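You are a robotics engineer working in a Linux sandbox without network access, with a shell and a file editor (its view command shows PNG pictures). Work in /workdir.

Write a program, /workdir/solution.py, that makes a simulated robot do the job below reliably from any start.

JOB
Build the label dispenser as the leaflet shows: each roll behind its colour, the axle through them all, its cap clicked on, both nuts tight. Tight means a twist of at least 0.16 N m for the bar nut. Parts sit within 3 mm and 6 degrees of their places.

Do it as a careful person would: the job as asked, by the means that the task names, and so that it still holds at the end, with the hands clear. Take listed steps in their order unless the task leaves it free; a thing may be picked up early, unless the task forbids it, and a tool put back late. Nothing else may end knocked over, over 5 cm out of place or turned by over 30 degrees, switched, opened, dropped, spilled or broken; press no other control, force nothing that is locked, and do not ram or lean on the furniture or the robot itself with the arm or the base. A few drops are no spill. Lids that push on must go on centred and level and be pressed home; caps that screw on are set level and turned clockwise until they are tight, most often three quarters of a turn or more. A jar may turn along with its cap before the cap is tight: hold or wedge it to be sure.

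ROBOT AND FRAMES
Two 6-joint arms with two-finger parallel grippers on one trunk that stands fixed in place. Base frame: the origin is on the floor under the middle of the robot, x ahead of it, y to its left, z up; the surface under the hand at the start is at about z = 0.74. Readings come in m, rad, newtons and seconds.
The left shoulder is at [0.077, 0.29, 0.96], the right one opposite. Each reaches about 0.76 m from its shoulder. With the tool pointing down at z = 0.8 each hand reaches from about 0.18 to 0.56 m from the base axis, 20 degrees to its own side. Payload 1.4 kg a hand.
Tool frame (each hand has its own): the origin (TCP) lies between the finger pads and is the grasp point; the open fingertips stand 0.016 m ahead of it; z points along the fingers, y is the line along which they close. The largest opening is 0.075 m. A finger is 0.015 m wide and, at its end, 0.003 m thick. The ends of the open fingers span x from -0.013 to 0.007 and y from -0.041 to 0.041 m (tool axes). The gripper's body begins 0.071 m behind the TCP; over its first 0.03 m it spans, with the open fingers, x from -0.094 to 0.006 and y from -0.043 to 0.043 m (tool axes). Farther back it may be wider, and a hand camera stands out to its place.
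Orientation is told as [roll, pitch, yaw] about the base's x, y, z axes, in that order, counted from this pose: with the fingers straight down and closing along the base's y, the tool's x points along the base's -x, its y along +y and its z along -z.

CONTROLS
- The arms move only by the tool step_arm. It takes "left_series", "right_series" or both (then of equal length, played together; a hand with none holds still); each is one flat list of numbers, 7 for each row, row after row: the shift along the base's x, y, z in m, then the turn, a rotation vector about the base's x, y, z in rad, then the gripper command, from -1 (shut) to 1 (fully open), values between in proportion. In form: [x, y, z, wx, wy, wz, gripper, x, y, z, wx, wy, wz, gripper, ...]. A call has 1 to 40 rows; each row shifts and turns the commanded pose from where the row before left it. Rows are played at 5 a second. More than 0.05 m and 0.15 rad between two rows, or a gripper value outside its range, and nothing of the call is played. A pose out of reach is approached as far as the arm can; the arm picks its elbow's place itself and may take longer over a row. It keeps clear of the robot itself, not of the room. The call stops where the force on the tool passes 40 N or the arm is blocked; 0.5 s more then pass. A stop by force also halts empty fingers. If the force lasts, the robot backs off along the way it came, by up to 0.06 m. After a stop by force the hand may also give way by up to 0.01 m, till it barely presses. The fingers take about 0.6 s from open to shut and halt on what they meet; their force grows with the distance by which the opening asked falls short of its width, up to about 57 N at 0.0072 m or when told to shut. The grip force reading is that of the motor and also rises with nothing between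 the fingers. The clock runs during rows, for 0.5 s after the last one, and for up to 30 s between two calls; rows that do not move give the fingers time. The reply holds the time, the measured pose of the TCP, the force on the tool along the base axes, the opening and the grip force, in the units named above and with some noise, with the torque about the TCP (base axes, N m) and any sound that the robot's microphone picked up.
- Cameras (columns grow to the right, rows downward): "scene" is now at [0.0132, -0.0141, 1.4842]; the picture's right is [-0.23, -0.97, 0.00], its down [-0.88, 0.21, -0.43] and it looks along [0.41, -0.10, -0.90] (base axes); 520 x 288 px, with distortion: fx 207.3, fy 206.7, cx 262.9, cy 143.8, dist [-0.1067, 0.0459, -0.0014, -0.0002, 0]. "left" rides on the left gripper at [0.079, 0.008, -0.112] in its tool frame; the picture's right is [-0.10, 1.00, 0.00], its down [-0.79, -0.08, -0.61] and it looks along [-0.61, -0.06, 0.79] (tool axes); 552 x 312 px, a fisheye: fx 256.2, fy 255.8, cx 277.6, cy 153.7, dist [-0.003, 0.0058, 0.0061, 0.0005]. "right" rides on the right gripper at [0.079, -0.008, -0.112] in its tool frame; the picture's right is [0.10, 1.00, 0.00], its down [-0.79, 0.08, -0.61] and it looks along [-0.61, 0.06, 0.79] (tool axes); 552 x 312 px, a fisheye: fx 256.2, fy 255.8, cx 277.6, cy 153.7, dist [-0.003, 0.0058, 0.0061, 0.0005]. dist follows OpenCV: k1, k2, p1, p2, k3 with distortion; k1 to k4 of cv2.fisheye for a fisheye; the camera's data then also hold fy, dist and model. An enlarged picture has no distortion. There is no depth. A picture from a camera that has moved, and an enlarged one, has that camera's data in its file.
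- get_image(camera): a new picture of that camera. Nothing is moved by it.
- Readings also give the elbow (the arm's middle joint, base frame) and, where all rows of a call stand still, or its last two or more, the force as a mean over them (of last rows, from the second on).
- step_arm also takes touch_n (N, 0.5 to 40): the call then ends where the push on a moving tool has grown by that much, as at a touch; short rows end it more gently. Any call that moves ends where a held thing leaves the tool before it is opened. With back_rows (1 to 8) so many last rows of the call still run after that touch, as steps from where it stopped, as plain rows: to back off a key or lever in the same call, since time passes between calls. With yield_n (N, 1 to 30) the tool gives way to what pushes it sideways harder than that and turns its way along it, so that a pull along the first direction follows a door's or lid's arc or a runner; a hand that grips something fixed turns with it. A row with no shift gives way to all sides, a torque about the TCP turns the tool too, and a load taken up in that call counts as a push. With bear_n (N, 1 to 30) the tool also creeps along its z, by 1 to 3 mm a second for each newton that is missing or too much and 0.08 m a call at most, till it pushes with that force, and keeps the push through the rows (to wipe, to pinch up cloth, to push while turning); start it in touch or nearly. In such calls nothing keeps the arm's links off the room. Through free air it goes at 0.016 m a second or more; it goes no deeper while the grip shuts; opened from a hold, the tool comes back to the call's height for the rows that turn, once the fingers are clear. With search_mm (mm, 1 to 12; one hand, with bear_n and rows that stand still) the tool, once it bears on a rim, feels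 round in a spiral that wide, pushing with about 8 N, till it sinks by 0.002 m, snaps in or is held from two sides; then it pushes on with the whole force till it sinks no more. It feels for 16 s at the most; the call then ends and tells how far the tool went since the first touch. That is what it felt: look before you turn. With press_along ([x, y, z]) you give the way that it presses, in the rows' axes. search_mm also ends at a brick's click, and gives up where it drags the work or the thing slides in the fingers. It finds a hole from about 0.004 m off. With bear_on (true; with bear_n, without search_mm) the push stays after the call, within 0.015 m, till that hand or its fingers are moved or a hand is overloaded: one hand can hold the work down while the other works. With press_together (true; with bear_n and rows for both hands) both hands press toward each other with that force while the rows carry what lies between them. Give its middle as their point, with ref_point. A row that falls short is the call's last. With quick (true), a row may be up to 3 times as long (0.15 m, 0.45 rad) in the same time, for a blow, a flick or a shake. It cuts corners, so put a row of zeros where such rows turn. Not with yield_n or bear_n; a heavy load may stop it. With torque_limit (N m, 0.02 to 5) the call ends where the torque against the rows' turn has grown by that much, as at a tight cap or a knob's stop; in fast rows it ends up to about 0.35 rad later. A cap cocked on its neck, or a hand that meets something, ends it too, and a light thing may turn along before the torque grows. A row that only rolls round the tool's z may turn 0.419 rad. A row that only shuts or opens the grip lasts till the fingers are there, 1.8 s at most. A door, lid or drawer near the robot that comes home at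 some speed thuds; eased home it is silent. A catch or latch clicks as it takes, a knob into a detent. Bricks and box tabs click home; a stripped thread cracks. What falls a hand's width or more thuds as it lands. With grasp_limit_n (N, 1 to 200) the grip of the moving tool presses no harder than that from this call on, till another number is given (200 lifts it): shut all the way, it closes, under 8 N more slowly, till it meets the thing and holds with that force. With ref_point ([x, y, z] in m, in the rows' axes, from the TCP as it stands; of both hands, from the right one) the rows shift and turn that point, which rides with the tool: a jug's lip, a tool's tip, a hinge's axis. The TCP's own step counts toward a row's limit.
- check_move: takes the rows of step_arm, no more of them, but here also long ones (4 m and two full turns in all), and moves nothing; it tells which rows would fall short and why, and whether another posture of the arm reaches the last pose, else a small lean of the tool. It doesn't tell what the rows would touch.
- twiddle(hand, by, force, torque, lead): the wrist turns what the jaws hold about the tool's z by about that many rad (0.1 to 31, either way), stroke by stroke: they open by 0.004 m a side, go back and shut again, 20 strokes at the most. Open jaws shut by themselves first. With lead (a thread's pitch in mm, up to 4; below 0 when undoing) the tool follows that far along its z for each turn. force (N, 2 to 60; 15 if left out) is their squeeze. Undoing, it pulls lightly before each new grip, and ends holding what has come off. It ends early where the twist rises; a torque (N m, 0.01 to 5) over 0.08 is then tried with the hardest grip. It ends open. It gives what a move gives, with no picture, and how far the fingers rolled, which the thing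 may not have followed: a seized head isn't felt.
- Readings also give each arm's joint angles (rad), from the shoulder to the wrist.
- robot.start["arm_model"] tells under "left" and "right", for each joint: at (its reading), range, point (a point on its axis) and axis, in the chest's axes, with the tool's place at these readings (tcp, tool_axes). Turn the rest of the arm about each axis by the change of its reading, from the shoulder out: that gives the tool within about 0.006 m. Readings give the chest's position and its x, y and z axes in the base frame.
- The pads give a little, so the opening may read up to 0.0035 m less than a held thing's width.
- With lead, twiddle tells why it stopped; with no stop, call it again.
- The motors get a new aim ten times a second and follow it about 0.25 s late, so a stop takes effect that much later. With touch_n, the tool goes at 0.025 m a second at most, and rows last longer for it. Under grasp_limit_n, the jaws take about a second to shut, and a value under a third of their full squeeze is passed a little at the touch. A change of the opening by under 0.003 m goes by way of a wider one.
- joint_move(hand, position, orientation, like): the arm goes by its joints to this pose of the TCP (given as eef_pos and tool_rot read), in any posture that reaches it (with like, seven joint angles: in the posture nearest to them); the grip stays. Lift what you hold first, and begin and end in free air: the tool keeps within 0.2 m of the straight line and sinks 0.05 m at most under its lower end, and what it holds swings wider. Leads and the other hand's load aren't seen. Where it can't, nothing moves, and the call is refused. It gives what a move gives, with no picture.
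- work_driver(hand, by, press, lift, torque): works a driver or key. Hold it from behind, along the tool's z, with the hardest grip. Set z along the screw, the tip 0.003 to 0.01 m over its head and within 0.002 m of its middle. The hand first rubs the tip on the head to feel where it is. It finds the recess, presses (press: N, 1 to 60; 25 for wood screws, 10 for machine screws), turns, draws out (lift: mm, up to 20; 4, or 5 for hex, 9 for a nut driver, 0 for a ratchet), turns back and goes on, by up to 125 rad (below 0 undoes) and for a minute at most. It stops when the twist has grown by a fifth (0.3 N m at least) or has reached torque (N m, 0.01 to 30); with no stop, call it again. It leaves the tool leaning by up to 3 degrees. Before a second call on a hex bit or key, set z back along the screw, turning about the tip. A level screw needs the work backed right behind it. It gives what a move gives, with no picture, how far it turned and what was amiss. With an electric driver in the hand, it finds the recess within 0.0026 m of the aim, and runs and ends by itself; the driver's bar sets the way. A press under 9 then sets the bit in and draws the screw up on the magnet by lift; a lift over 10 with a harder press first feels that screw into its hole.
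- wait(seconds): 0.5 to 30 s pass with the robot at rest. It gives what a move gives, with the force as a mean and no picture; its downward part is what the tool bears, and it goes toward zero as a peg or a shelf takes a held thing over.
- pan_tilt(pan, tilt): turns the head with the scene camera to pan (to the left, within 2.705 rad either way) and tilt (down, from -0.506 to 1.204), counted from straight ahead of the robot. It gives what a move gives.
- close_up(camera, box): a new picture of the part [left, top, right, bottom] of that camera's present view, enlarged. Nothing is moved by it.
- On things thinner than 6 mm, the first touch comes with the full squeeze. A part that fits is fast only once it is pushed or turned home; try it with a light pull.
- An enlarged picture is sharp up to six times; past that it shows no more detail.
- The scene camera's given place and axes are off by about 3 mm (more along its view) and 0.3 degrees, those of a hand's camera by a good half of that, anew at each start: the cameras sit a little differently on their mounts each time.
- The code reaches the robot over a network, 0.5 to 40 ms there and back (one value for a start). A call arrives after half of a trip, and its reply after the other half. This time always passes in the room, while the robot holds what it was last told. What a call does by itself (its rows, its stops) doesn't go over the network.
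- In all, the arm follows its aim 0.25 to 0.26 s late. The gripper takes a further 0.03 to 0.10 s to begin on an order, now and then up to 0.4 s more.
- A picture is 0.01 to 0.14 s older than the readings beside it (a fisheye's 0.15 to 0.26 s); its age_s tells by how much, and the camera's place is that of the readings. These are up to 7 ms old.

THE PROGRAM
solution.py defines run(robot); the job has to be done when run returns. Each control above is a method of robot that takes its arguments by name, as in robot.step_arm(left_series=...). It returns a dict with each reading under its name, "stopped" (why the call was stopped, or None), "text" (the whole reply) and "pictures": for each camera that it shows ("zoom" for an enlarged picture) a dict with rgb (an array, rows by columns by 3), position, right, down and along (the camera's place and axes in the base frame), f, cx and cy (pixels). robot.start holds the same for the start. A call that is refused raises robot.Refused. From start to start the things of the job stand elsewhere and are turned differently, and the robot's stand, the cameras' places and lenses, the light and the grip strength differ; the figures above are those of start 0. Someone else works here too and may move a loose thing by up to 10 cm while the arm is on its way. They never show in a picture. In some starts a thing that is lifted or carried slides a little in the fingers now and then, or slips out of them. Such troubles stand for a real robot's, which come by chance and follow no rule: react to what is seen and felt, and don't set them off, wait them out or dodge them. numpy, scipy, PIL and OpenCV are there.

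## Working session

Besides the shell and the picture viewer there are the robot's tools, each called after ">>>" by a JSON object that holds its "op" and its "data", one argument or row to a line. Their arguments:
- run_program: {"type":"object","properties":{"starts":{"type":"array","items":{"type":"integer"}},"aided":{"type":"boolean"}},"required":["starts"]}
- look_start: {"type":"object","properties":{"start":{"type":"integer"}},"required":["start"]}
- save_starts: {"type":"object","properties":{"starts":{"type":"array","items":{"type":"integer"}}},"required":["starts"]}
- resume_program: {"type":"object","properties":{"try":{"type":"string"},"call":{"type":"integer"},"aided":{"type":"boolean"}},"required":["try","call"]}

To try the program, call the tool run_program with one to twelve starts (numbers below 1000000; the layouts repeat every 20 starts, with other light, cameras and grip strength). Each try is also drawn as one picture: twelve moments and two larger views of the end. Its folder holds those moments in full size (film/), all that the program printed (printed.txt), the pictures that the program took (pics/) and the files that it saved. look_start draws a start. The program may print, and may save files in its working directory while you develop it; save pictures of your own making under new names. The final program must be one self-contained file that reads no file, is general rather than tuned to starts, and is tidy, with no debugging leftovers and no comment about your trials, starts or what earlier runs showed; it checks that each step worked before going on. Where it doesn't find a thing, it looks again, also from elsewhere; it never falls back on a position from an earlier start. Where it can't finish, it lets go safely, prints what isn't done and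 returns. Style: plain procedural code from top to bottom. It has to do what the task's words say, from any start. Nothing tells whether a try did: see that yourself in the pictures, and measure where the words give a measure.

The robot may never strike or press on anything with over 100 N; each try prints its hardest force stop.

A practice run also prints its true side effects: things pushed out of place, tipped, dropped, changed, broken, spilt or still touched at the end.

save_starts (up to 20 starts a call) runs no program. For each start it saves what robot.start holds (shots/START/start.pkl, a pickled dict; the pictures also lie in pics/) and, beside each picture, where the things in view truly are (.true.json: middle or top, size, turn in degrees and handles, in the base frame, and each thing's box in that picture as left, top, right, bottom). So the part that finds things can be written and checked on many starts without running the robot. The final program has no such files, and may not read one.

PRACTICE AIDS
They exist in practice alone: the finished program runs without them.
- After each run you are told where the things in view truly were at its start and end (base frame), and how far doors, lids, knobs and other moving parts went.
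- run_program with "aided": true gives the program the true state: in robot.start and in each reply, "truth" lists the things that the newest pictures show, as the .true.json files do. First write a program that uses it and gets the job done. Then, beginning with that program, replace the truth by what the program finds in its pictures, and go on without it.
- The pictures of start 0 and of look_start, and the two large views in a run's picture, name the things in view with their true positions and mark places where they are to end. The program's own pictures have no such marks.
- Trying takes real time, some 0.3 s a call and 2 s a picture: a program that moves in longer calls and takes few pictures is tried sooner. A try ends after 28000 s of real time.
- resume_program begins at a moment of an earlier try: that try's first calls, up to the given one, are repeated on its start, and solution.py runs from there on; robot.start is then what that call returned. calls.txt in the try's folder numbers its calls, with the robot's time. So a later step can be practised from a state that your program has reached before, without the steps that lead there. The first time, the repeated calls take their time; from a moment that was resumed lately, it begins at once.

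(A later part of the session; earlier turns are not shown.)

>>> {"op": "run_program", "data": {
  "starts": [3,6,8],
  "aided": true
}}

```text
start 3: the program ran to its end; ended at 488 s after 163 calls; force stops 0; side effects: none; picture: runs/029_start3/film.png
truly, at the start (base frame, m): end plate middle [0.307, 0.332, 0.787], turned -90.0 degrees; divider middle [0.307, 0.406, 0.787], turned -90.0 degrees; divider middle [0.307, 0.184, 0.787], turned -90.0 degrees; divider middle [0.307, 0.295, 0.787], turned -90.0 degrees; divider middle [0.307, 0.369, 0.787], turned -90.0 degrees; divider middle [0.307, 0.258, 0.787], turned -90.0 degrees; end plate middle [0.307, 0.221, 0.787], turned -90.0 degrees; red label roll middle [0.282, -0.375, 0.779], turned -51.0 degrees; orange label roll middle [0.397, -0.215, 0.779], turned -51.0 degrees; yellow label roll middle [0.282, -0.295, 0.779], turned -51.0 degrees; green label roll middle [0.282, -0.215, 0.779], turned -51.0 degrees; blue label roll middle [0.397, -0.375, 0.779], turned -51.0 degrees; purple label roll middle [0.397, -0.295, 0.779], turned -51.0 degrees; axle middle [0.417, -0.004, 0.768], turned -19.0 degrees; guide bar middle [0.469, 0.0, 0.765], turned -90.0 degrees; axle cap middle [0.432, 0.16, 0.759], turned 33.0 degrees
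truly, at the end (base frame, m): end plate middle [0.307, 0.332, 0.787], turned -90.0 degrees; divider middle [0.307, 0.406, 0.787], turned -90.0 degrees; divider middle [0.307, 0.184, 0.787], turned -90.0 degrees; divider middle [0.307, 0.295, 0.787], turned -90.0 degrees; divider middle [0.307, 0.369, 0.787], turned -90.0 degrees; divider middle [0.307, 0.258, 0.787], turned -90.0 degrees; end plate middle [0.307, 0.221, 0.787], turned -90.0 degrees; red label roll middle [0.282, -0.375, 0.779], turned 0.0 degrees; orange label roll middle [0.397, -0.215, 0.779], turned 0.0 degrees; yellow label roll middle [0.282, -0.295, 0.779], turned 0.0 degrees; green label roll middle [0.282, -0.215, 0.779], turned 0.0 degrees; blue label roll middle [0.397, -0.375, 0.779], turned 0.0 degrees; purple label roll middle [0.397, -0.295, 0.779], turned 0.0 degrees; axle middle [0.417, -0.004, 0.768], turned -19.0 degrees; guide bar middle [0.522, 0.001, 0.746], turned -90.0 degrees; axle cap middle [0.432, 0.16, 0.759], turned 33.0 degrees
Trying again: the bar is not between the fingers.
Trying again: the bar is not between the fingers.
Trying again: the bar is not between the fingers.
Trying again: the bar is not between the fingers.
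Trying again: the bar is not between the fingers.
BAR FAILED the bar needs another grip

start 6: the program ran to its end; ended at 472 s after 163 calls; force stops 0; side effects: none; picture: runs/029_start6/film.png
truly, at the start (base frame, m): end plate middle [0.407, 0.232, 0.787], turned -90.0 degrees; divider middle [0.407, 0.306, 0.787], turned -90.0 degrees; divider middle [0.407, 0.084, 0.787], turned -90.0 degrees; divider middle [0.407, 0.195, 0.787], turned -90.0 degrees; divider middle [0.407, 0.269, 0.787], turned -90.0 degrees; divider middle [0.407, 0.158, 0.787], turned -90.0 degrees; end plate middle [0.407, 0.121, 0.787], turned -90.0 degrees; red label roll middle [0.382, -0.475, 0.779], turned -51.0 degrees; orange label roll middle [0.497, -0.315, 0.779], turned -51.0 degrees; yellow label roll middle [0.382, -0.395, 0.779], turned -51.0 degrees; green label roll middle [0.382, -0.315, 0.779], turned -51.0 degrees; blue label roll middle [0.497, -0.475, 0.779], turned -51.0 degrees; purple label roll middle [0.497, -0.395, 0.779], turned -51.0 degrees; axle middle [0.517, -0.104, 0.768], turned -19.0 degrees; guide bar middle [0.569, -0.1, 0.765], turned -90.0 degrees; axle cap middle [0.532, 0.099, 0.759], turned 139.0 degrees
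truly, at the end (base frame, m): end plate middle [0.407, 0.232, 0.787], turned -90.0 degrees; divider middle [0.407, 0.306, 0.787], turned -90.0 degrees; divider middle [0.407, 0.084, 0.787], turned -90.0 degrees; divider middle [0.407, 0.195, 0.787], turned -90.0 degrees; divider middle [0.407, 0.269, 0.787], turned -90.0 degrees; divider middle [0.407, 0.158, 0.787], turned -90.0 degrees; end plate middle [0.407, 0.121, 0.787], turned -90.0 degrees; red label roll middle [0.382, -0.475, 0.779], turned 1.0 degrees; orange label roll middle [0.497, -0.315, 0.779], turned 1.0 degrees; yellow label roll middle [0.382, -0.395, 0.779], turned 1.0 degrees; green label roll middle [0.382, -0.315, 0.779], turned 1.0 degrees; blue label roll middle [0.497, -0.475, 0.779], turned 1.0 degrees; purple label roll middle [0.497, -0.395, 0.779], turned 1.0 degrees; axle middle [0.517, -0.104, 0.768], turned -19.0 degrees; guide bar middle [0.559, -0.103, 0.765], turned -89.0 degrees; axle cap middle [0.532, 0.099, 0.759], turned 139.0 degrees
Trying again: the bar is not where it was.
Trying again: the bar is not where it was.
Trying again: the bar is not where it was.
Trying again: the bar is not between the fingers.
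Trying again: the bar is not between the fingers.
BAR FAILED the bar is not between the fingers

start 8: the program ran to its end; ended at 541 s after 194 calls; force stops 0; side effects: none; picture: runs/029_start8/film.png
truly, at the start (base frame, m): end plate middle [0.357, 0.182, 0.787], turned -90.0 degrees; divider middle [0.357, 0.256, 0.787], turned -90.0 degrees; divider middle [0.357, 0.034, 0.787], turned -90.0 degrees; divider middle [0.357, 0.145, 0.787], turned -90.0 degrees; divider middle [0.357, 0.219, 0.787], turned -90.0 degrees; divider middle [0.357, 0.108, 0.787], turned -90.0 degrees; end plate middle [0.357, 0.071, 0.787], turned -90.0 degrees; red label roll middle [0.332, -0.525, 0.779], turned -51.0 degrees; orange label roll middle [0.447, -0.365, 0.779], turned -51.0 degrees; yellow label roll middle [0.332, -0.445, 0.779], turned -51.0 degrees; green label roll middle [0.332, -0.365, 0.779], turned -51.0 degrees; blue label roll middle [0.447, -0.525, 0.779], turned -51.0 degrees; purple label roll middle [0.447, -0.445, 0.779], turned -51.0 degrees; axle middle [0.467, -0.154, 0.768], turned -19.0 degrees; guide bar middle [0.519, -0.15, 0.765], turned -90.0 degrees; axle cap middle [0.482, 0.07, 0.759], turned -90.0 degrees
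truly, at the end (base frame, m): end plate middle [0.357, 0.182, 0.787], turned -90.0 degrees; divider middle [0.357, 0.256, 0.787], turned -90.0 degrees; divider middle [0.357, 0.034, 0.787], turned -90.0 degrees; divider middle [0.357, 0.145, 0.787], turned -90.0 degrees; divider middle [0.357, 0.219, 0.787], turned -90.0 degrees; divider middle [0.357, 0.108, 0.787], turned -90.0 degrees; end plate middle [0.357, 0.071, 0.787], turned -90.0 degrees; red label roll middle [0.332, -0.525, 0.779], turned 0.0 degrees; orange label roll middle [0.447, -0.365, 0.779], turned 0.0 degrees; yellow label roll middle [0.332, -0.445, 0.779], turned 0.0 degrees; green label roll middle [0.332, -0.365, 0.779], turned 0.0 degrees; blue label roll middle [0.447, -0.525, 0.779], turned 0.0 degrees; purple label roll middle [0.447, -0.445, 0.779], turned -1.0 degrees; axle middle [0.467, -0.154, 0.768], turned -20.0 degrees; guide bar middle [0.558, -0.153, 0.746], turned -90.0 degrees; axle cap middle [0.482, 0.07, 0.759], turned -90.0 degrees
Trying again: the bar is not between the fingers.
Trying again: the bar is not between the fingers.
Trying again: the bar is not between the fingers.
Trying again: the bar is not between the fingers.
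Trying again: the bar is not between the fingers.
Trying again: no hand can take the bar to its place.
Trying again: no hand can take the bar to its place.
Trying again: no hand can take the bar to its place.
Trying again: no hand can take the bar to its place.
Trying again: no hand can take the bar to its place.
BAR FAILED no hand can take the bar to its place
```

```bash
cd /workdir; ls; ls runs | tail -20; wc -l src/*.py; cat exp14.py
```

```text
ba1.py
ba2.py
ba3.py
ba4.py
ba5.py
build.py
caps.py
dims.py
dims2.py
dump
e1.py
e2.py
e3.py
e4.py
e5.py
e6.py
e7.py
e8.py
e9.py
ed1.py
ex.sh
exp1.py
exp10.py
exp11.py
exp12.py
exp13.py
exp14.py
exp2.py
exp3.py
exp4.py
exp5.py
exp6.py
exp7.py
exp8.py
exp9.py
explib.py
fing.py
fits
fm.py
forces.py
fs.py
geo0.py
kv.py
lg.sh
lint.py
meas.py
mont.py
off.py
pics
rect.py
rolls.py
rp.py
runs
shots
slides.py
solution.py
src
src_bak1
src_bak2
src_bak3
src_bak4
src_bak5
src_bak6
src_bak7
src_exp8
start0
t1.py
t10.py
t11.py
t12.py
t13.py
t14.py
t2.py
t20.py
t21.py
t22.py
t23.py
t24.py
t25.py
t26.py
t3.py
t30.py
t31.py
t32.py
t33.py
t34.py
t35.py
t36.py
t37.py
t38.py
t39.py
t4.py
t40.py
t41.py
t42.py
t43.py
t5.py
t6.py
t7.py
t8.py
t9.py
tmp
027_start79
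027_start80
027_start81
027_start87
027_start92
028_start100
028_start102
028_start103
028_start104
028_start105
028_start106
028_start107
028_start108
028_start109
028_start116
028_start117
028_start119
029_start3
029_start6
029_start8
   101 src/a_geometry.py
   168 src/b_shapes.py
   183 src/c_filter.py
   327 src/d_vision.py
   169 src/dev.py
    93 src/e_motion.py
   218 src/f_search.py
   195 src/g_planning.py
   332 src/h_handling.py
   284 src/j_assembly.py
    79 src/k_job.py
  2149 total


RNG = np.random.default_rng()
def truth_of(name):
    key = {'bar': 'guide bar', 'cap': 'axle cap', 'axle': 'axle'}.get(name, name[:-2])
    T = [t for t in ROBOT['robot'].get_image(camera='scene')['truth'] if key in t['name']]
    if not T or FRAMES[name]['kind'] == 'nut': return None
    t = min(T, key=lambda t: np.linalg.norm(np.array(t['centre']) - where(name)[:3, 3]))
    return {k: t[k] for k in t if k not in ('box', 'handles', 'size', 'name')}
def drop(name, hand, goal=None, wobble=0.04):
    """hold at ~62 mm over the pick place (or goal) and open"""
    tool = ARMS[hand]['picked'] if goal is None else goal
    part = tool @ where(name, hand)
    tool = turned_about(part[:3, 3], RNG.normal(size=3) * wobble) @ shifted(tool, RNG.normal(size=3) * 0.0015 + RNG.uniform(0.05, 0.07) * Z)
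    if goal is not None: travel(hand, tool)
    move(hand, tool, 0.015)
    release(hand, 'room'); FRAMES[name]['lost'] = True
    set_opening(hand, ARMS[hand]['width'] + 0.008)
    log('DROP', name, pm(where(name, 'base')))
    rise(hand)
def grab(name, seat, relays=(), grips=None, hands=HANDS):
    if FRAMES[name]['lost']:
        find(name, free([seat, *relays]))
        log('FOUND', name, pm(where(name)), truth_of(name))
    return fetch(name, seat, relays, grips, hands)
def run(robot):
    set_up(robot)
    survey()
    try:
        for _ in range(5):
            hand, end = _persist(grab, 'bar', BAR_SEAT)
            drop('bar', hand, wobble=np.array([0.02, 0.04, 0.01])[[1, 0, 2]])
        _persist(put_in, 'bar', BAR_SEAT)
    except Trouble as t:
        print('BAR FAILED', t); return
    stud = STUDS['left']; relays = [shifted(stud, (y - stud[1, 3]) * Y) for y in (0, 0.04, -0.04, 0.08, -0.08)]
    for name in nearest_first(NUTS):
        home = where(name)
        try:
            for k in range(4):
                hand, end = _persist(grab, name, shifted(stud, NUT_START * Z), relays, GRIPS['nut'][:1], ['left'])
                log('HELD', name)
                at = where('base') @ relays[0] if k % 2 == 0 else home
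                at = pose(at[:3, 3] + RNG.normal(size=3) * (0.003, 0.01, 0), downward(0.5 * RNG.normal()) @ TOOL_DOWN)
                if k < 3: drop(name, hand, at @ where(hand, name), 0.15 if k % 2 == 0 else 0.45)
            set_down(hand, pose(home[:3, 3], where(name)[:3, :3]) @ where(hand, name))
        except Trouble as t:
            print('NUT FAILED', name, t); withdraw(); put_back(); FRAMES[name]['lost'] = True
    for name, slot in zip(nearest_first(END_PLATES), (SLOTS[6], SLOTS[0])):
        try:
            hand, end = _persist(grab, name, slot, SLOTS)
            drop(name, hand, wobble=0.02)
            _persist(grab, name, slot, SLOTS)
            _persist(put_in, name, slot, SLOTS)
        except Trouble as t:
            print('PLATE FAILED', name, t); withdraw(); put_back()
    stand_down()
```

```bash
cd /workdir; cat src/f_search.py
```

```text
# ---------------------------------------------------------------- finding the parts

TABLE_HEIGHT = 0.745
WORKSPACE = (0.17, 0.69), (-0.64, 0.64)
ROLLS = [f"roll {number}" for number in range(1, 7)]
END_PLATES = ["end plate 1", "end plate 2"]
DIVIDERS = [f"divider {number}" for number in range(1, 6)]
NUTS = ["nut 1", "nut 2"]
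KIT = {"bar": ["bar"], "roll": ROLLS, "cap": ["cap"], "nut": NUTS, "plate": DIVIDERS + END_PLATES, "axle": ["axle"]}
PARTS = [name for names in KIT.values() for name in names]

# Ways to rest: the height over the table and the tilt about the part's x. The first is as the kit is laid out.
RESTS = {"bar": [(0.016, 0), (0.006, 0)], "axle": [(0.019, 0), (0.0085, -0.033)],
         "plate": [(0.046, 0), (PLATE_HALF, np.pi / 2)],
         "roll": [(0.030, 0), (ROLL_RADIUS, 0), (ROLL_HALF, np.pi / 2)],
         "cap": [(CAP_HALF, 0), (CAP_HALF, np.pi), (0.012, np.pi / 2)],
         "nut": [(0, 0), (NUT_HEIGHT, np.pi), (0.012, np.pi / 2), (0.0055, 0.86)]}
HEADINGS = {"bar": 72, "axle": 72, "plate": 24}

# By how much a part that drops is likely to tumble about its own axes, and how far it may get.
TUMBLES = {"bar": (0.04, 0.9, 0.08), "axle": (0.04, 0, 0.08), "plate": (0.4, 0.1, 0.2), "roll": (0.5, 0, 0.5),
           "nut": (1.3, 1.3, 0), "cap": (1.3, 1.3, 0)}
SEARCH_RADIUS = 0.05


def colours(view, points):
    """Hue in degrees, saturation and brightness of a view at points of the room."""
    pixels = project(view, apply(inverse(where(view["camera"])), points))
    return np.moveaxis(view["hsv"][row_and_column(view, pixels)], -1, 0)


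def main_hue(hue, saturation, brightness):
    """The hue of the most vivid samples."""
    total = np.sum((saturation ** 2 * brightness) ** 3 * np.exp(1j * np.radians(hue)))
    return np.angle(total, deg=True) % 360


def hue_gap(first, second):
    return np.abs((first - second + 180) % 360 - 180)


def upper_points(kind, rotation):
    """Some points on those faces of a shape that look upward when it is turned this way."""
    points = []
    for corners, planes in zip(SHAPES[kind]["corners"], SHAPES[kind]["planes"]):
        for plane in planes[planes[:, :3] @ rotation[2] > 0.6]:
            face = corners[np.abs(corners @ plane[:3] + plane[3]) < 1e-5]
            points += [share * face + (1 - share) * face.mean(0) for share in (0.45, 0.75)]
    return np.random.default_rng(0).permutation(np.vstack(points))[:40]


def colour_scores(view, name, rotation, places):
    """For many places of a part, how much of its upper side has the part's own colour in a view."""
    kind = FRAMES[name]["kind"]
    points = upper_points(kind, rotation)
    hue, saturation, brightness = colours(view, places[:, None] + points @ rotation.T)
    grey = (saturation < 0.24) & ((saturation < 0.12) | (hue_gap(hue, 125) > 45))
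    if kind == "cap":
        right = (hue_gap(hue, 187) < 20) & (saturation > 0.4)
    elif kind == "nut":
        right = (hue_gap(hue, 40) < 20) & (saturation > 0.6)
    elif kind == "roll":
        gaps = hue_gap(np.arange(361)[:, None], np.array([FRAMES[roll]["hue"] for roll in ROLLS]))
        own = (gaps.argmin(1) == ROLLS.index(name)) & (gaps.min(1) < 25)
        right = own[hue.astype(int)] & (saturation > 0.45)
    elif kind == "axle":
        right = grey & ((brightness < 0.38) | (points[:, 1] > KNOB_LENGTH - AXLE_HALF))
    elif kind == "plate":
        right = grey & ((brightness < 0.5) == (name in END_PLATES))
    elif kind == "bar":
        right = grey
    else:
        right = saturation < 0.33
    return right.mean(1)


def read_labels(view):
    """Notes the colour of the label in front of each roll's place, from left to right."""
    patch = box((BASE_FRONT,), np.linspace(-0.011, 0.011, 23), np.linspace(-0.02, -0.003, 12))
    hues = [main_hue(*colours(view, apply(where("base"), patch + (2.5 - index) * SLOT_PITCH * Y)))
            for index in range(len(ROLLS))]
    for name, hue in zip(ROLLS, hues):
        FRAMES[name]["hue"] = hue
    return min(hue_gap(*pair) for pair in itertools.combinations(hues, 2)) > 10


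def outline_scores(view, name, rotation, places, tolerance):
    """For many places of a part, how much of its outline has an edge within the tolerance."""
    camera = where(view["camera"])
    distance = np.linalg.norm(places.mean(0) - camera[:3, 3])
    cells = np.round(places[:, :2] / (distance / 5)) @ (1, 1000)
    scores = np.zeros(len(places))
    for cell in np.unique(cells):
        middle = places[cells == cell].mean(0)
        points, _, normals = visible_edges(view, name, {view["camera"]: camera, name: pose(middle, rotation)})
        if len(points) > 20:
            some = ROBOT["random"].permutation(len(points))[:80]
            pixels = project(view, apply(inverse(camera), places[cells == cell, None] + points[some] - middle))
            misses = np.square(nearest_edges(view, pixels, normals[some])).sum(2)
            scores[cells == cell] = np.mean(1 / (1 + misses / (tolerance * view["f"] / distance) ** 2), axis=1)
    return scores


def support(points):
    """The height of the base, the board or the table under points of the room."""
    x, y, _ = apply(inverse(where("base")), points).T
    off_base = (x < BASE_FRONT) | (x > BASE_BACK) | (np.abs(y) > BASE_HALF)
    off_board = (x < BOARD_FRONT) | (x > BOARD_BACK) | (np.abs(y) > BOARD_HALF)
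    return where("base")[2, 3] - BASE_HEIGHT * off_base - BOARD_HEIGHT * off_board


def in_blocks(function, points):
    """Applies a function to many points, a few thousand at a time to save memory."""
    return np.concatenate([function(block) for block in np.array_split(points, 1 + len(points) // 3000)])


def sightings(views, name, area, rests, step):
    """Scores and likely poses of a part in an area (xs, ys), given the (height, rotation) it may rest in."""
    grid = np.stack(np.meshgrid(*[np.arange(*limits, step) for limits in area], 0), -1)
    ground = grid.reshape(-1, 3)
    ground[:, 2] = TABLE_HEIGHT if name == "base" else support(ground)
    robot = {other: place for other, place in all_poses(BELIEF["mean"]).items()
             if other.startswith(HANDS) or "camera" in other}
    clear = np.all([inside(view, project(view, apply(inverse(robot[view["camera"]]), ground))) for view in views], 0)
    clear[clear] = in_blocks(lambda block: unhidden(views[0]["camera"], block, robot), ground[clear])
    found = []
    for height, rotation in rests:
        places, scores = ground + height * Z, np.zeros(len(ground))
        for view in views:
            colour = in_blocks(lambda block: colour_scores(view, name, rotation, block), places[clear])
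            scores[clear] += 0.25 * colour / len(views)
        likely = scores > 0.08
        if likely.any():
            scores[likely] += np.mean([outline_scores(view, name, rotation, places[likely], 0.7 * step)
                                       for view in views], 0)
            peaks = scores == cv2.dilate(scores.reshape(grid.shape[:2]), np.ones((7, 7))).ravel()
            found += [(scores[k], pose(places[k], rotation)) for k in np.flatnonzero(peaks & (scores > 0.5))]
    return found


def pokes(kind, other_kind, relative, margin):
    """Whether a point of one shape, posed on another shape, lies in that one."""
    points = apply(relative, SHAPES[kind]["points"])
    return any(((points @ planes[:, :3].T + planes[:, 3]).max(1) < margin).any()
               for planes in SHAPES[other_kind]["planes"])


def obstacles(name):
    """Kind and pose of all known things but the named one."""
    return [(entry["kind"], where(other)) for other, entry in FRAMES.items()
            if other != name and entry["kind"] in OBSTACLES and not entry["lost"]]


def is_taken(name, place, things):
    """Whether the core of a part at a pose would lie in one of the things."""
    kind = FRAMES[name]["kind"]
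    core = place @ pose(0.3 * SHAPES[kind]["points"].mean(0), 0.7 * np.eye(3))
    return any(pokes(kind, other_kind, inverse(other) @ core, 0.001) for other_kind, other in things)


def confirm(views, name, candidates, spread, least, seats=()):
    """Of some seats and the best (score, pose) candidates, fits a part where outline and colour match best."""
    fitted, things = [], obstacles(name)
    ranked = [place for _, place in sorted(candidates, key=lambda entry: -entry[0])[:200]]
    ranked = itertools.islice((place for place in ranked if not is_taken(name, place, things)), 10 * len(views))
    for candidate, others in [(seat, []) for seat in seats] + [(place, things) for place in ranked]:
        set_frame(name, "room", candidate, spread)
        before = dict(BELIEF)
        share = fit(name, views, least)
        if share and not is_taken(name, where(name), others):
            colour = max(colour_scores(view, name, where(name)[:3, :3], where(name)[None, :3, 3])[0] for view in views)
            fitted.append(((colour > 0.45) * (share + 0.25 * colour), where(name)))
        BELIEF.update(before)
    score, best = max(fitted, key=lambda entry: entry[0], default=(0, where(name)))
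    set_frame(name, "room", best, spread)
    FRAMES[name]["lost"] = not (score and fit(name, views, least))
    return not FRAMES[name]["lost"]


def locate_base(view):
    rests = [(BASE_HEIGHT, turn(yaw * Z)) for yaw in np.arange(-10, 11) * 0.05]
    candidates = sightings([view], "base", ((0.25, 0.55), (-0.3, 0.3)), rests, 0.005)
    return confirm([view], "base", candidates, [0.005, 0.005, 0.01, 1e-4, 1e-4, 0.03], 0.85)


def level_rests(kind, anyhow):
    """Heights and rotations in which a part rests on level ground: as the kit is laid out, or else anyhow."""
    rests = []
    for height, tilt in RESTS[kind] if anyhow else RESTS[kind][:1]:
        same_all_round = kind in ("nut", "cap") and tilt in (0, np.pi) or kind == "roll" and tilt
        count = 1 if same_all_round else HEADINGS.get(kind, 16) if anyhow else 1 + (kind == "axle")
        rests += [(height, where("base")[:3, :3] @ spin[:3, :3] @ turn(tilt * X)) for spin in spins(Z, count)]
    return rests


def locate(view, name, anyhow=False):
    """Searches a wide view for a part that rests as the kit is laid out, or else anyhow and anywhere."""
    kind, base = FRAMES[name]["kind"], where("base")
    board = apply(base, SHAPES["board"]["points"])[:, :2]
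    area = WORKSPACE if anyhow or kind in ("nut", "cap") else np.c_[board.min(0), board.max(0)]
    candidates = [(score, place) for score, place in sightings([view], name, area, level_rests(kind, anyhow), 0.0025)
                  if anyhow or support(place[:3, 3]) < base[2, 3]]
    return confirm([view], name, candidates, [0.003, 0.003, 0.002, 0.01, 0.01, 0.08 if anyhow else 0.01], 0.5)


def locate_near(views, name, near, seats):
    """Searches close views for a part at some seats, or round a pose however it may have tumbled there."""
    kind = FRAMES[name]["kind"]
    rests = level_rests(kind, True)
    for tumble in ROBOT["random"].normal(size=(120, 3)) * TUMBLES[kind]:
        rotation = near[:3, :3] @ turn(tumble)
        rests += [(raised - (SHAPES[kind]["points"] @ rotation[2]).min(), rotation)
                  for raised in np.arange(6) * 0.0035]
    candidates = sightings(views, name, near[:2, 3:] + (-SEARCH_RADIUS, SEARCH_RADIUS), rests, 0.003)
    spread = np.r_[[0.003] * 3, np.clip(np.array(TUMBLES[kind]) / 3, 0.03, 0.15)]
    return confirm(views, name, candidates, spread, 0.55, seats)
```

```bash
cd /workdir; cat src/h_handling.py
```

```text
# ---------------------------------------------------------------- travelling and looking

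def hang(hand, rotation):
    """How far the hand, with what it holds, reaches below its tool point when turned this way."""
    names = [name for name, entry in FRAMES.items() if entry["parent"] == hand]
    points = apply(inverse(where(hand)), np.vstack([corners_of(name) for name in names]))
    return -(points @ rotation[2]).min()


def lifted(hand, goal):
    """The pose over a goal in which the hand clears everything on the table, leaning if it must to reach."""
    axis = unit(np.cross(goal[:3, 3] - ARMS[hand]["points"][0], Z))
    for lean in (0, 0.1, 0.2, 0.35):
        rotation = turn(lean * axis) @ goal[:3, :3]
        height = where("base")[2, 3] + TRAVEL_HEIGHT + hang(hand, rotation)
        over = pose((*goal[:2, 3], max(height, goal[2, 3])), rotation)
        if reading_for(hand, over)[2] > 0.03:
            break
    return over


def rise(hand):
    height = lifted(hand, where(hand))[2, 3] - where(hand)[2, 3]
    if height > 0.005:
        shift_hand(hand, height * Z, 0.015)


def travel(hand, goal):
    """Takes the hand up and across to the travelling height over a goal, the other one out of the way."""
    other = OTHER[hand]
    rise(hand)
    way = np.linspace(where(hand)[:3, 3], lifted(hand, goal)[:3, 3], 10)
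    if not ARMS[other]["holds"] and np.linalg.norm(way - where(other)[:3, 3], axis=1).min() < 0.24:
        rise(other)
        move(other, PARK[other], 0.035)
    move(hand, lifted(hand, goal), 0.025 if ARMS[hand]["holds"] else 0.035)


def viewpoint(hand, target, distance, heading, slope):
    """A pose within reach from which the hand's camera sees a point, about in the direction given."""
    mount, options = FRAMES[hand + " camera"]["local"], []
    for swing, steeper in itertools.product(np.arange(-5, 6) * 0.3, (0, -0.25, 0.25)):
        direction = turn((heading + swing) * Z) @ turn((slope + steeper) * Y) @ X
        for yaw, aside in itertools.product(np.arange(-4, 5) * 0.4, (0, -0.5, 0.5)):
            sight = downward(yaw) @ mount[:3, :3] @ (aside, -0.28, 1)
            lean = shortest_turn(sight, direction)
            rotation = turn(lean) @ downward(yaw)
            goal = pose(target - distance * direction - rotation @ mount[:3, 3], rotation)
            options.append((abs(swing) + abs(steeper) + 0.5 * abs(aside) + 0.7 * lean @ lean, [goal], goal))
    goal = easiest(hand, options, lambda goal: not collides(hand, lifted(hand, goal), MAX_OPENING, None))[1]
    if goal is None:
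        raise Trouble(f"the {hand} camera cannot be brought into place")
    return lifted(hand, goal)


def observe(camera, name):
    """Looks at a part that may have been shifted a little; tells whether it was found."""
    view = look(camera, corners_of(name), 0.012 + 2 * doubt(name, camera + " camera"))
    tilt = 0.06 if FRAMES[name]["kind"] in ("nut", "cap") else 0.01
    return refit(name, [view], np.diag([0.002, 0.002, 0.001, tilt, tilt, 0.03]), (0.3, 1, 3))


def observe_base(camera, least=0.5):
    return fit("base", [look(camera, corners_of("base"), 0.005 + 2 * doubt("base", camera + " camera"))], least)


def park():
    """Takes the empty hands out of the way."""
    for hand in HANDS:
        if not ARMS[hand]["holds"] and np.linalg.norm(difference(PARK[hand], where(hand))[:3]) > 0.05:
            travel(hand, PARK[hand])


def calibrate(hand):
    """Finds the arm's errors by looking at the base, and the camera's by looking at the fingers."""
    found = 0
    for heading, distance in ((0, 0.29), (1.2, 0.24), (-1.2, 0.24), (0.5, 0.33), (-0.5, 0.33), (0, 0.24)):
        if found < 3:
            travel(hand, viewpoint(hand, where("base")[:3, 3], distance, heading, 1.1))
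            found += observe_base(hand, 0.85) > 0
    if found < 2:
        raise Trouble(f"the {hand} camera does not find the base")
    view = look(hand, apply(where(hand), box((0,), (-0.045, 0.045), (-0.03, 0.016))), 0.004)
    for side in (-1, 1):
        fit(f"{hand} finger {side}", [view])


def turn_head(point):
    """Aims the scene camera at a point."""
    x, y, z = point - where("scene camera")[:3, 3]
    tilt = min(np.arctan2(-z, np.hypot(x, y)), 1.2)
    note_readings(ROBOT["robot"].pan_tilt(pan=float(np.arctan2(y, x)), tilt=float(tilt)))
    picture = ROBOT["robot"].get_image(camera="scene")["pictures"]["scene"]
    set_frame("scene camera", "room", camera_pose(picture), SCENE_CAMERA_ERROR)


def survey():
    """Finds the base, reads its labels, finds the parts and calibrates both arms."""
    set_frame("base", "room", pose(TABLE_HEIGHT * Z), np.zeros(6), "base")
    for kind, names in KIT.items():
        for name in names:
            set_frame(name, "room", pose(), np.zeros(6), kind)
            FRAMES[name].update({"lost": True, "grips used": []})
    park()
    for aim in (None, (0.4, 0, TABLE_HEIGHT), (0.45, 0.2, TABLE_HEIGHT), (0.45, -0.2, TABLE_HEIGHT)):
        if aim:
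            turn_head(aim)
        view = overview(box(*WORKSPACE, (TABLE_HEIGHT, TABLE_HEIGHT + 0.075)))
        if locate_base(view):
            break
    else:
        set_frame("base", "room", pose(TABLE_HEIGHT * Z), np.zeros(6))
        raise Trouble("the base is not to be seen")
    set_frame("leaflet", "base", pose(), np.zeros(6), "leaflet")
    legible = read_labels(view)
    for name in PARTS:
        stand = FRAMES[name]["kind"] + " stand"
        if (legible or name not in ROLLS) and locate(view, name) and stand in SHAPES:
            ROBOT["stands"].append((stand, where(name, "base")))
    for hand in HANDS:
        calibrate(hand)
        if not legible:
            travel(hand, viewpoint(hand, apply(where("base"), BASE_FRONT * X), 0.22, 0, 0.9))
            legible = read_labels(look(hand, corners_of("base")))
    if not legible:
        raise Trouble("the labels on the base cannot be read")


def bring_camera(spot, distance, heading, slope):
    """Takes the camera of the nearest empty hand to where it sees a spot; tells the hand."""
    hand = min(HANDS, key=lambda hand: abs(spot[1] - PARK[hand][1, 3]) + 2 * bool(ARMS[hand]["holds"]))
    travel(hand, viewpoint(hand, spot, distance, heading, slope))
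    observe_base(hand)
    return hand


def wide_views():
    """Views of the table: from the head, then from the hands' cameras."""
    park()
    yield overview(box(*WORKSPACE, (TABLE_HEIGHT, TABLE_HEIGHT + 0.075)))
    for y, heading in itertools.product((0.3, 0, -0.3), (0.8, -0.8)):
        spot = apply(where("base"), (0.05, y, 0))
        yield look(bring_camera(spot, 0.3, heading, 1.2), spot + box((-0.17, 0.17), (-0.17, 0.17), (0,)), 0)


def inspect(name, near, seats):
    """Searches for a part round a pose, in two close views from different sides."""
    spot, views = np.r_[near[:2, 3], support(near[:3, 3]) + 0.02], []
    around = apply(pose(spot, near[:3, :3]), SHAPES[FRAMES[name]["kind"]]["points"])
    for heading in ROBOT["random"].uniform(-0.3, 0.3) + np.array([-0.8, 0.8]):
        hand = bring_camera(spot, 0.2 + 0.4 * np.ptp(around, axis=0).max(), heading, 1.1)
        view = {**look(hand, around, 0.8 * SEARCH_RADIUS), "camera": f"camera of view {len(views)}"}
        set_frame(view["camera"], "base", where(hand + " camera", "base"), [0.0007] * 3 + [0.002] * 3)
        views.append(view)
    park()
    return locate_near(views, name, near, [where("base") @ seat for seat in seats])


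def find(name, seats=()):
    """Searches for a lost part where it was and at the seats that it might have dropped into, then all over."""
    last = where(name)
    FRAMES[name]["lost"] = True
    if inspect(name, last, seats):
        return
    for view in wide_views():
        if locate(view, name, anyhow=True) and inspect(name, where(name), seats):
            return
    set_frame(name, "room", last, np.zeros(6))
    FRAMES[name]["lost"] = True
    raise Trouble(f"the {name} is nowhere to be seen")


def watch(hand):
    """Brings an idle hand's camera to its own side of the base, to look along the row of slots."""
    goal = viewpoint(hand, apply(where("base"), 0.04 * Z), 0.43, 1.5 if hand == "right" else -1.5, 0.45)
    if not ARMS[hand]["holds"] and np.linalg.norm(difference(goal, where(hand))[:3]) > 0.02:
        ARMS[hand]["opening"] = MAX_OPENING
        travel(hand, goal)
        observe_base(hand)


def steer(hand, goal, check, tolerance, tries=4):
    """Looks and corrects till the tool is at the pose that goal() gives; returns the miss."""
    for attempt in range(tries + 1):
        check()
        error = difference(goal(), where(hand))
        miss = max(np.linalg.norm(error[:2]), abs(error[2]) / 2, 0.04 * np.linalg.norm(error[3:]))
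        if miss < tolerance or attempt == tries:
            return miss
        nudge(hand, goal())


# ---------------------------------------------------------------- picking and placing

# The height over its seat at which a part first meets the dispenser.
ENTRY = {"bar": STUD_HEIGHT - WASHER_HEIGHT, "plate": SLOT_DEPTH, "roll": PLATE_RADIUS + ROLL_RADIUS,
         "nut": 0.003, "cap": 0.003}


def take(name, plan):
    """Grips a part as planned."""
    hand = plan["hand"]
    symmetry = inverse(where(name)) @ plan["start"]

    def over(height):
        return shifted(where(name) @ symmetry @ plan["grip"], height * Z)

    def check():
        if not observe(hand, name):
            FRAMES[name]["lost"] = True
            raise Trouble(f"the {name} is not where it was")

    ARMS[hand]["opening"] = min(plan["width"] + CLEARANCE, MAX_OPENING)
    travel(hand, over(0))
    check()
    FRAMES[name]["grips used"].append((hand, plan["grip"]))
    if "cost" in plan and collides(hand, over(0), plan["width"] + CLEARANCE / 2, name):
        raise Trouble(f"the {name} needs another grip")
    move(hand, over(0.03), 0.02)
    steer(hand, lambda: over(0.03), check, 0.003)
    nudge(hand, over(0), 0.01)
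    steer(hand, lambda: over(0), lambda: observe(hand, name), 0.0015, 2)
    ARMS[hand].update(plan=plan, picked=where(hand))
    x, _, z, _, pitch, _ = difference(inverse(where(hand)) @ over(0), pose())
    grasp(hand, name, plan["width"], pose((x, 0, z), turn(pitch * Y)) @ inverse(plan["grip"]))


def tool_for(hand, seat, height=0.0):
    """The tool pose that puts the held part at a height over a seat on the base."""
    return where("base") @ shifted(seat, height * Z) @ where(hand, ARMS[hand]["holds"])


def slides(hand):
    """The twists, in the held part's axes, by which it may slide a millimetre or turn between the pads."""
    across, closing, along, point = where(hand, ARMS[hand]["holds"])[:3].T
    angle = 0.004 if ARMS[hand]["holds"] == "axle" and is_threaded() else 0.04
    return np.array([np.r_[0.001 * across, 0, 0, 0], np.r_[0.001 * along, 0, 0, 0],
                     angle * np.r_[np.cross(point, closing), closing]])


def fit_held(hand, views, slide):
    """Finds the held part in the views, allowing for more and more of a slide (in millimetres)."""
    if not refit(ARMS[hand]["holds"], views, slides(hand), (slide, 3 + slide, 9), 0.45):
        raise Trouble(f"the {ARMS[hand]['holds']} is not seen between the fingers")


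def side_views(hand, name):
    """Views of a part from the cameras that watch a hand set it down."""
    return [look(camera, corners_of(name), 0.015) for camera in [OTHER[hand]] + ["scene"] * (name == "bar")]


def check_seat(hand, seat):
    """Finds the base anew from a hand that holds a part over a seat; returns the view."""
    around = apply(where("base"), seat[:3, 3] * (1, 1, 0) + box((-0.07, 0.045), (-0.05, 0.05), (0,)))
    view = look(hand, np.vstack([around, corners_of(ARMS[hand]["holds"])]), 0.003)
    fit("base", [view])
    return view


def check_hold(hand, seat, thorough=False):
    """Finds the seat and the held part anew; in doubt, with more cameras than the hand's own."""
    name, view = ARMS[hand]["holds"], check_seat(hand, seat)
    if thorough or not fit(name, [view], 0.65):
        fit_held(hand, [view] + side_views(hand, name), 2 if thorough else 0.5)


def height_over(name, seat):
    return where(name, "base")[2, 3] - seat[2, 3]


def feel_along(hand, direction, distance, give=0.005, step=0.004):
    """Moves till the hand lags by the give, or pushes as hard, and eases off; tells whether it met something."""
    ends = [reading_for(hand, shifted(where(hand), length * direction))[0] for length in (0, 0.02)]
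    direction = unit(ends[1][:3, 3] - ends[0][:3, 3])
    start, lag, pushes = ARMS[hand]["read"][:3, 3], 0.0, []
    while (ARMS[hand]["read"][:3, 3] - start) @ direction < distance - 0.001:
        before = ARMS[hand]["read"][:3, 3]
        length = min(step, distance - (before - start) @ direction + 0.002)
        shift_hand(hand, length * direction, 0.003)
        lag = max(0.0, 0.9 * lag + length - (ARMS[hand]["read"][:3, 3] - before) @ direction)
        pushes.append(-direction @ ROBOT["last"][hand + "_wrist_force"])
        if max(lag, (pushes[-1] - min(pushes)) / ARM_STIFFNESS) > give:
            shift_hand(hand, -max(lag - 0.001, 0) * direction)
            return True
    return False


def set_down(hand, goal):
    """Takes what a hand holds to a tool pose, feeling for the ground there, and lets go of it."""
    travel(hand, goal)
    feel_along(hand, -Z, where(hand)[2, 3] - goal[2, 3] + 0.008, 0.004, 0.005)
    let_go(hand, CLEARANCE)
    rise(hand)


def line_up(hand, seat, height):
    """Steers the held part to just over a height above its seat."""
    check_hold(hand, seat, thorough=True)
    move(hand, tool_for(hand, seat, height + 0.007), 0.02)
    steer(hand, lambda: tool_for(hand, seat, height + 0.003), lambda: check_hold(hand, seat), 0.0008, 3)


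def lower_roll(hand, seat, draw):
    """Lowers a roll between its plates. If one leans into the way, the roll's touch draws it aside."""
    name = ARMS[hand]["holds"]
    if feel_along(hand, -Z, height_over(name, seat) - 0.018, step=0.006):
        shift_hand(hand, draw * where("base")[:3, 1], 0.003)
        return
    steer(hand, lambda: tool_for(hand, seat, 0.015), lambda: check_hold(hand, seat), 0.0015, 2)
    if not feel_along(hand, -Z, height_over(name, seat) - 0.002):
        steer(hand, lambda: tool_for(hand, seat, 0.0012), lambda: fit(name, [check_seat(hand, seat)], 0.65), 0.0009)


def place(hand, seat):
    """Sets the held part on a seat of the base."""
    name = ARMS[hand]["holds"]
    entry = ENTRY[FRAMES[name]["kind"]]
    travel(hand, tool_for(hand, seat))
    watch(OTHER[hand])
    for aside, draw in ((0, 0.007), (0, -0.007), (0.001, 0.01), (-0.001, -0.01)):
        line_up(hand, shifted(seat, aside * Y), entry)
        if name in ROLLS:
            lower_roll(hand, seat, draw)
        else:
            feel_along(hand, -Z, height_over(name, seat) + 0.006)
        check_hold(hand, seat)
        if height_over(name, seat) < 0.007:
            return
        shift_hand(hand, (entry + 0.025 - height_over(name, seat)) * Z)
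    raise Trouble(f"the {name} does not go into its seat")
```

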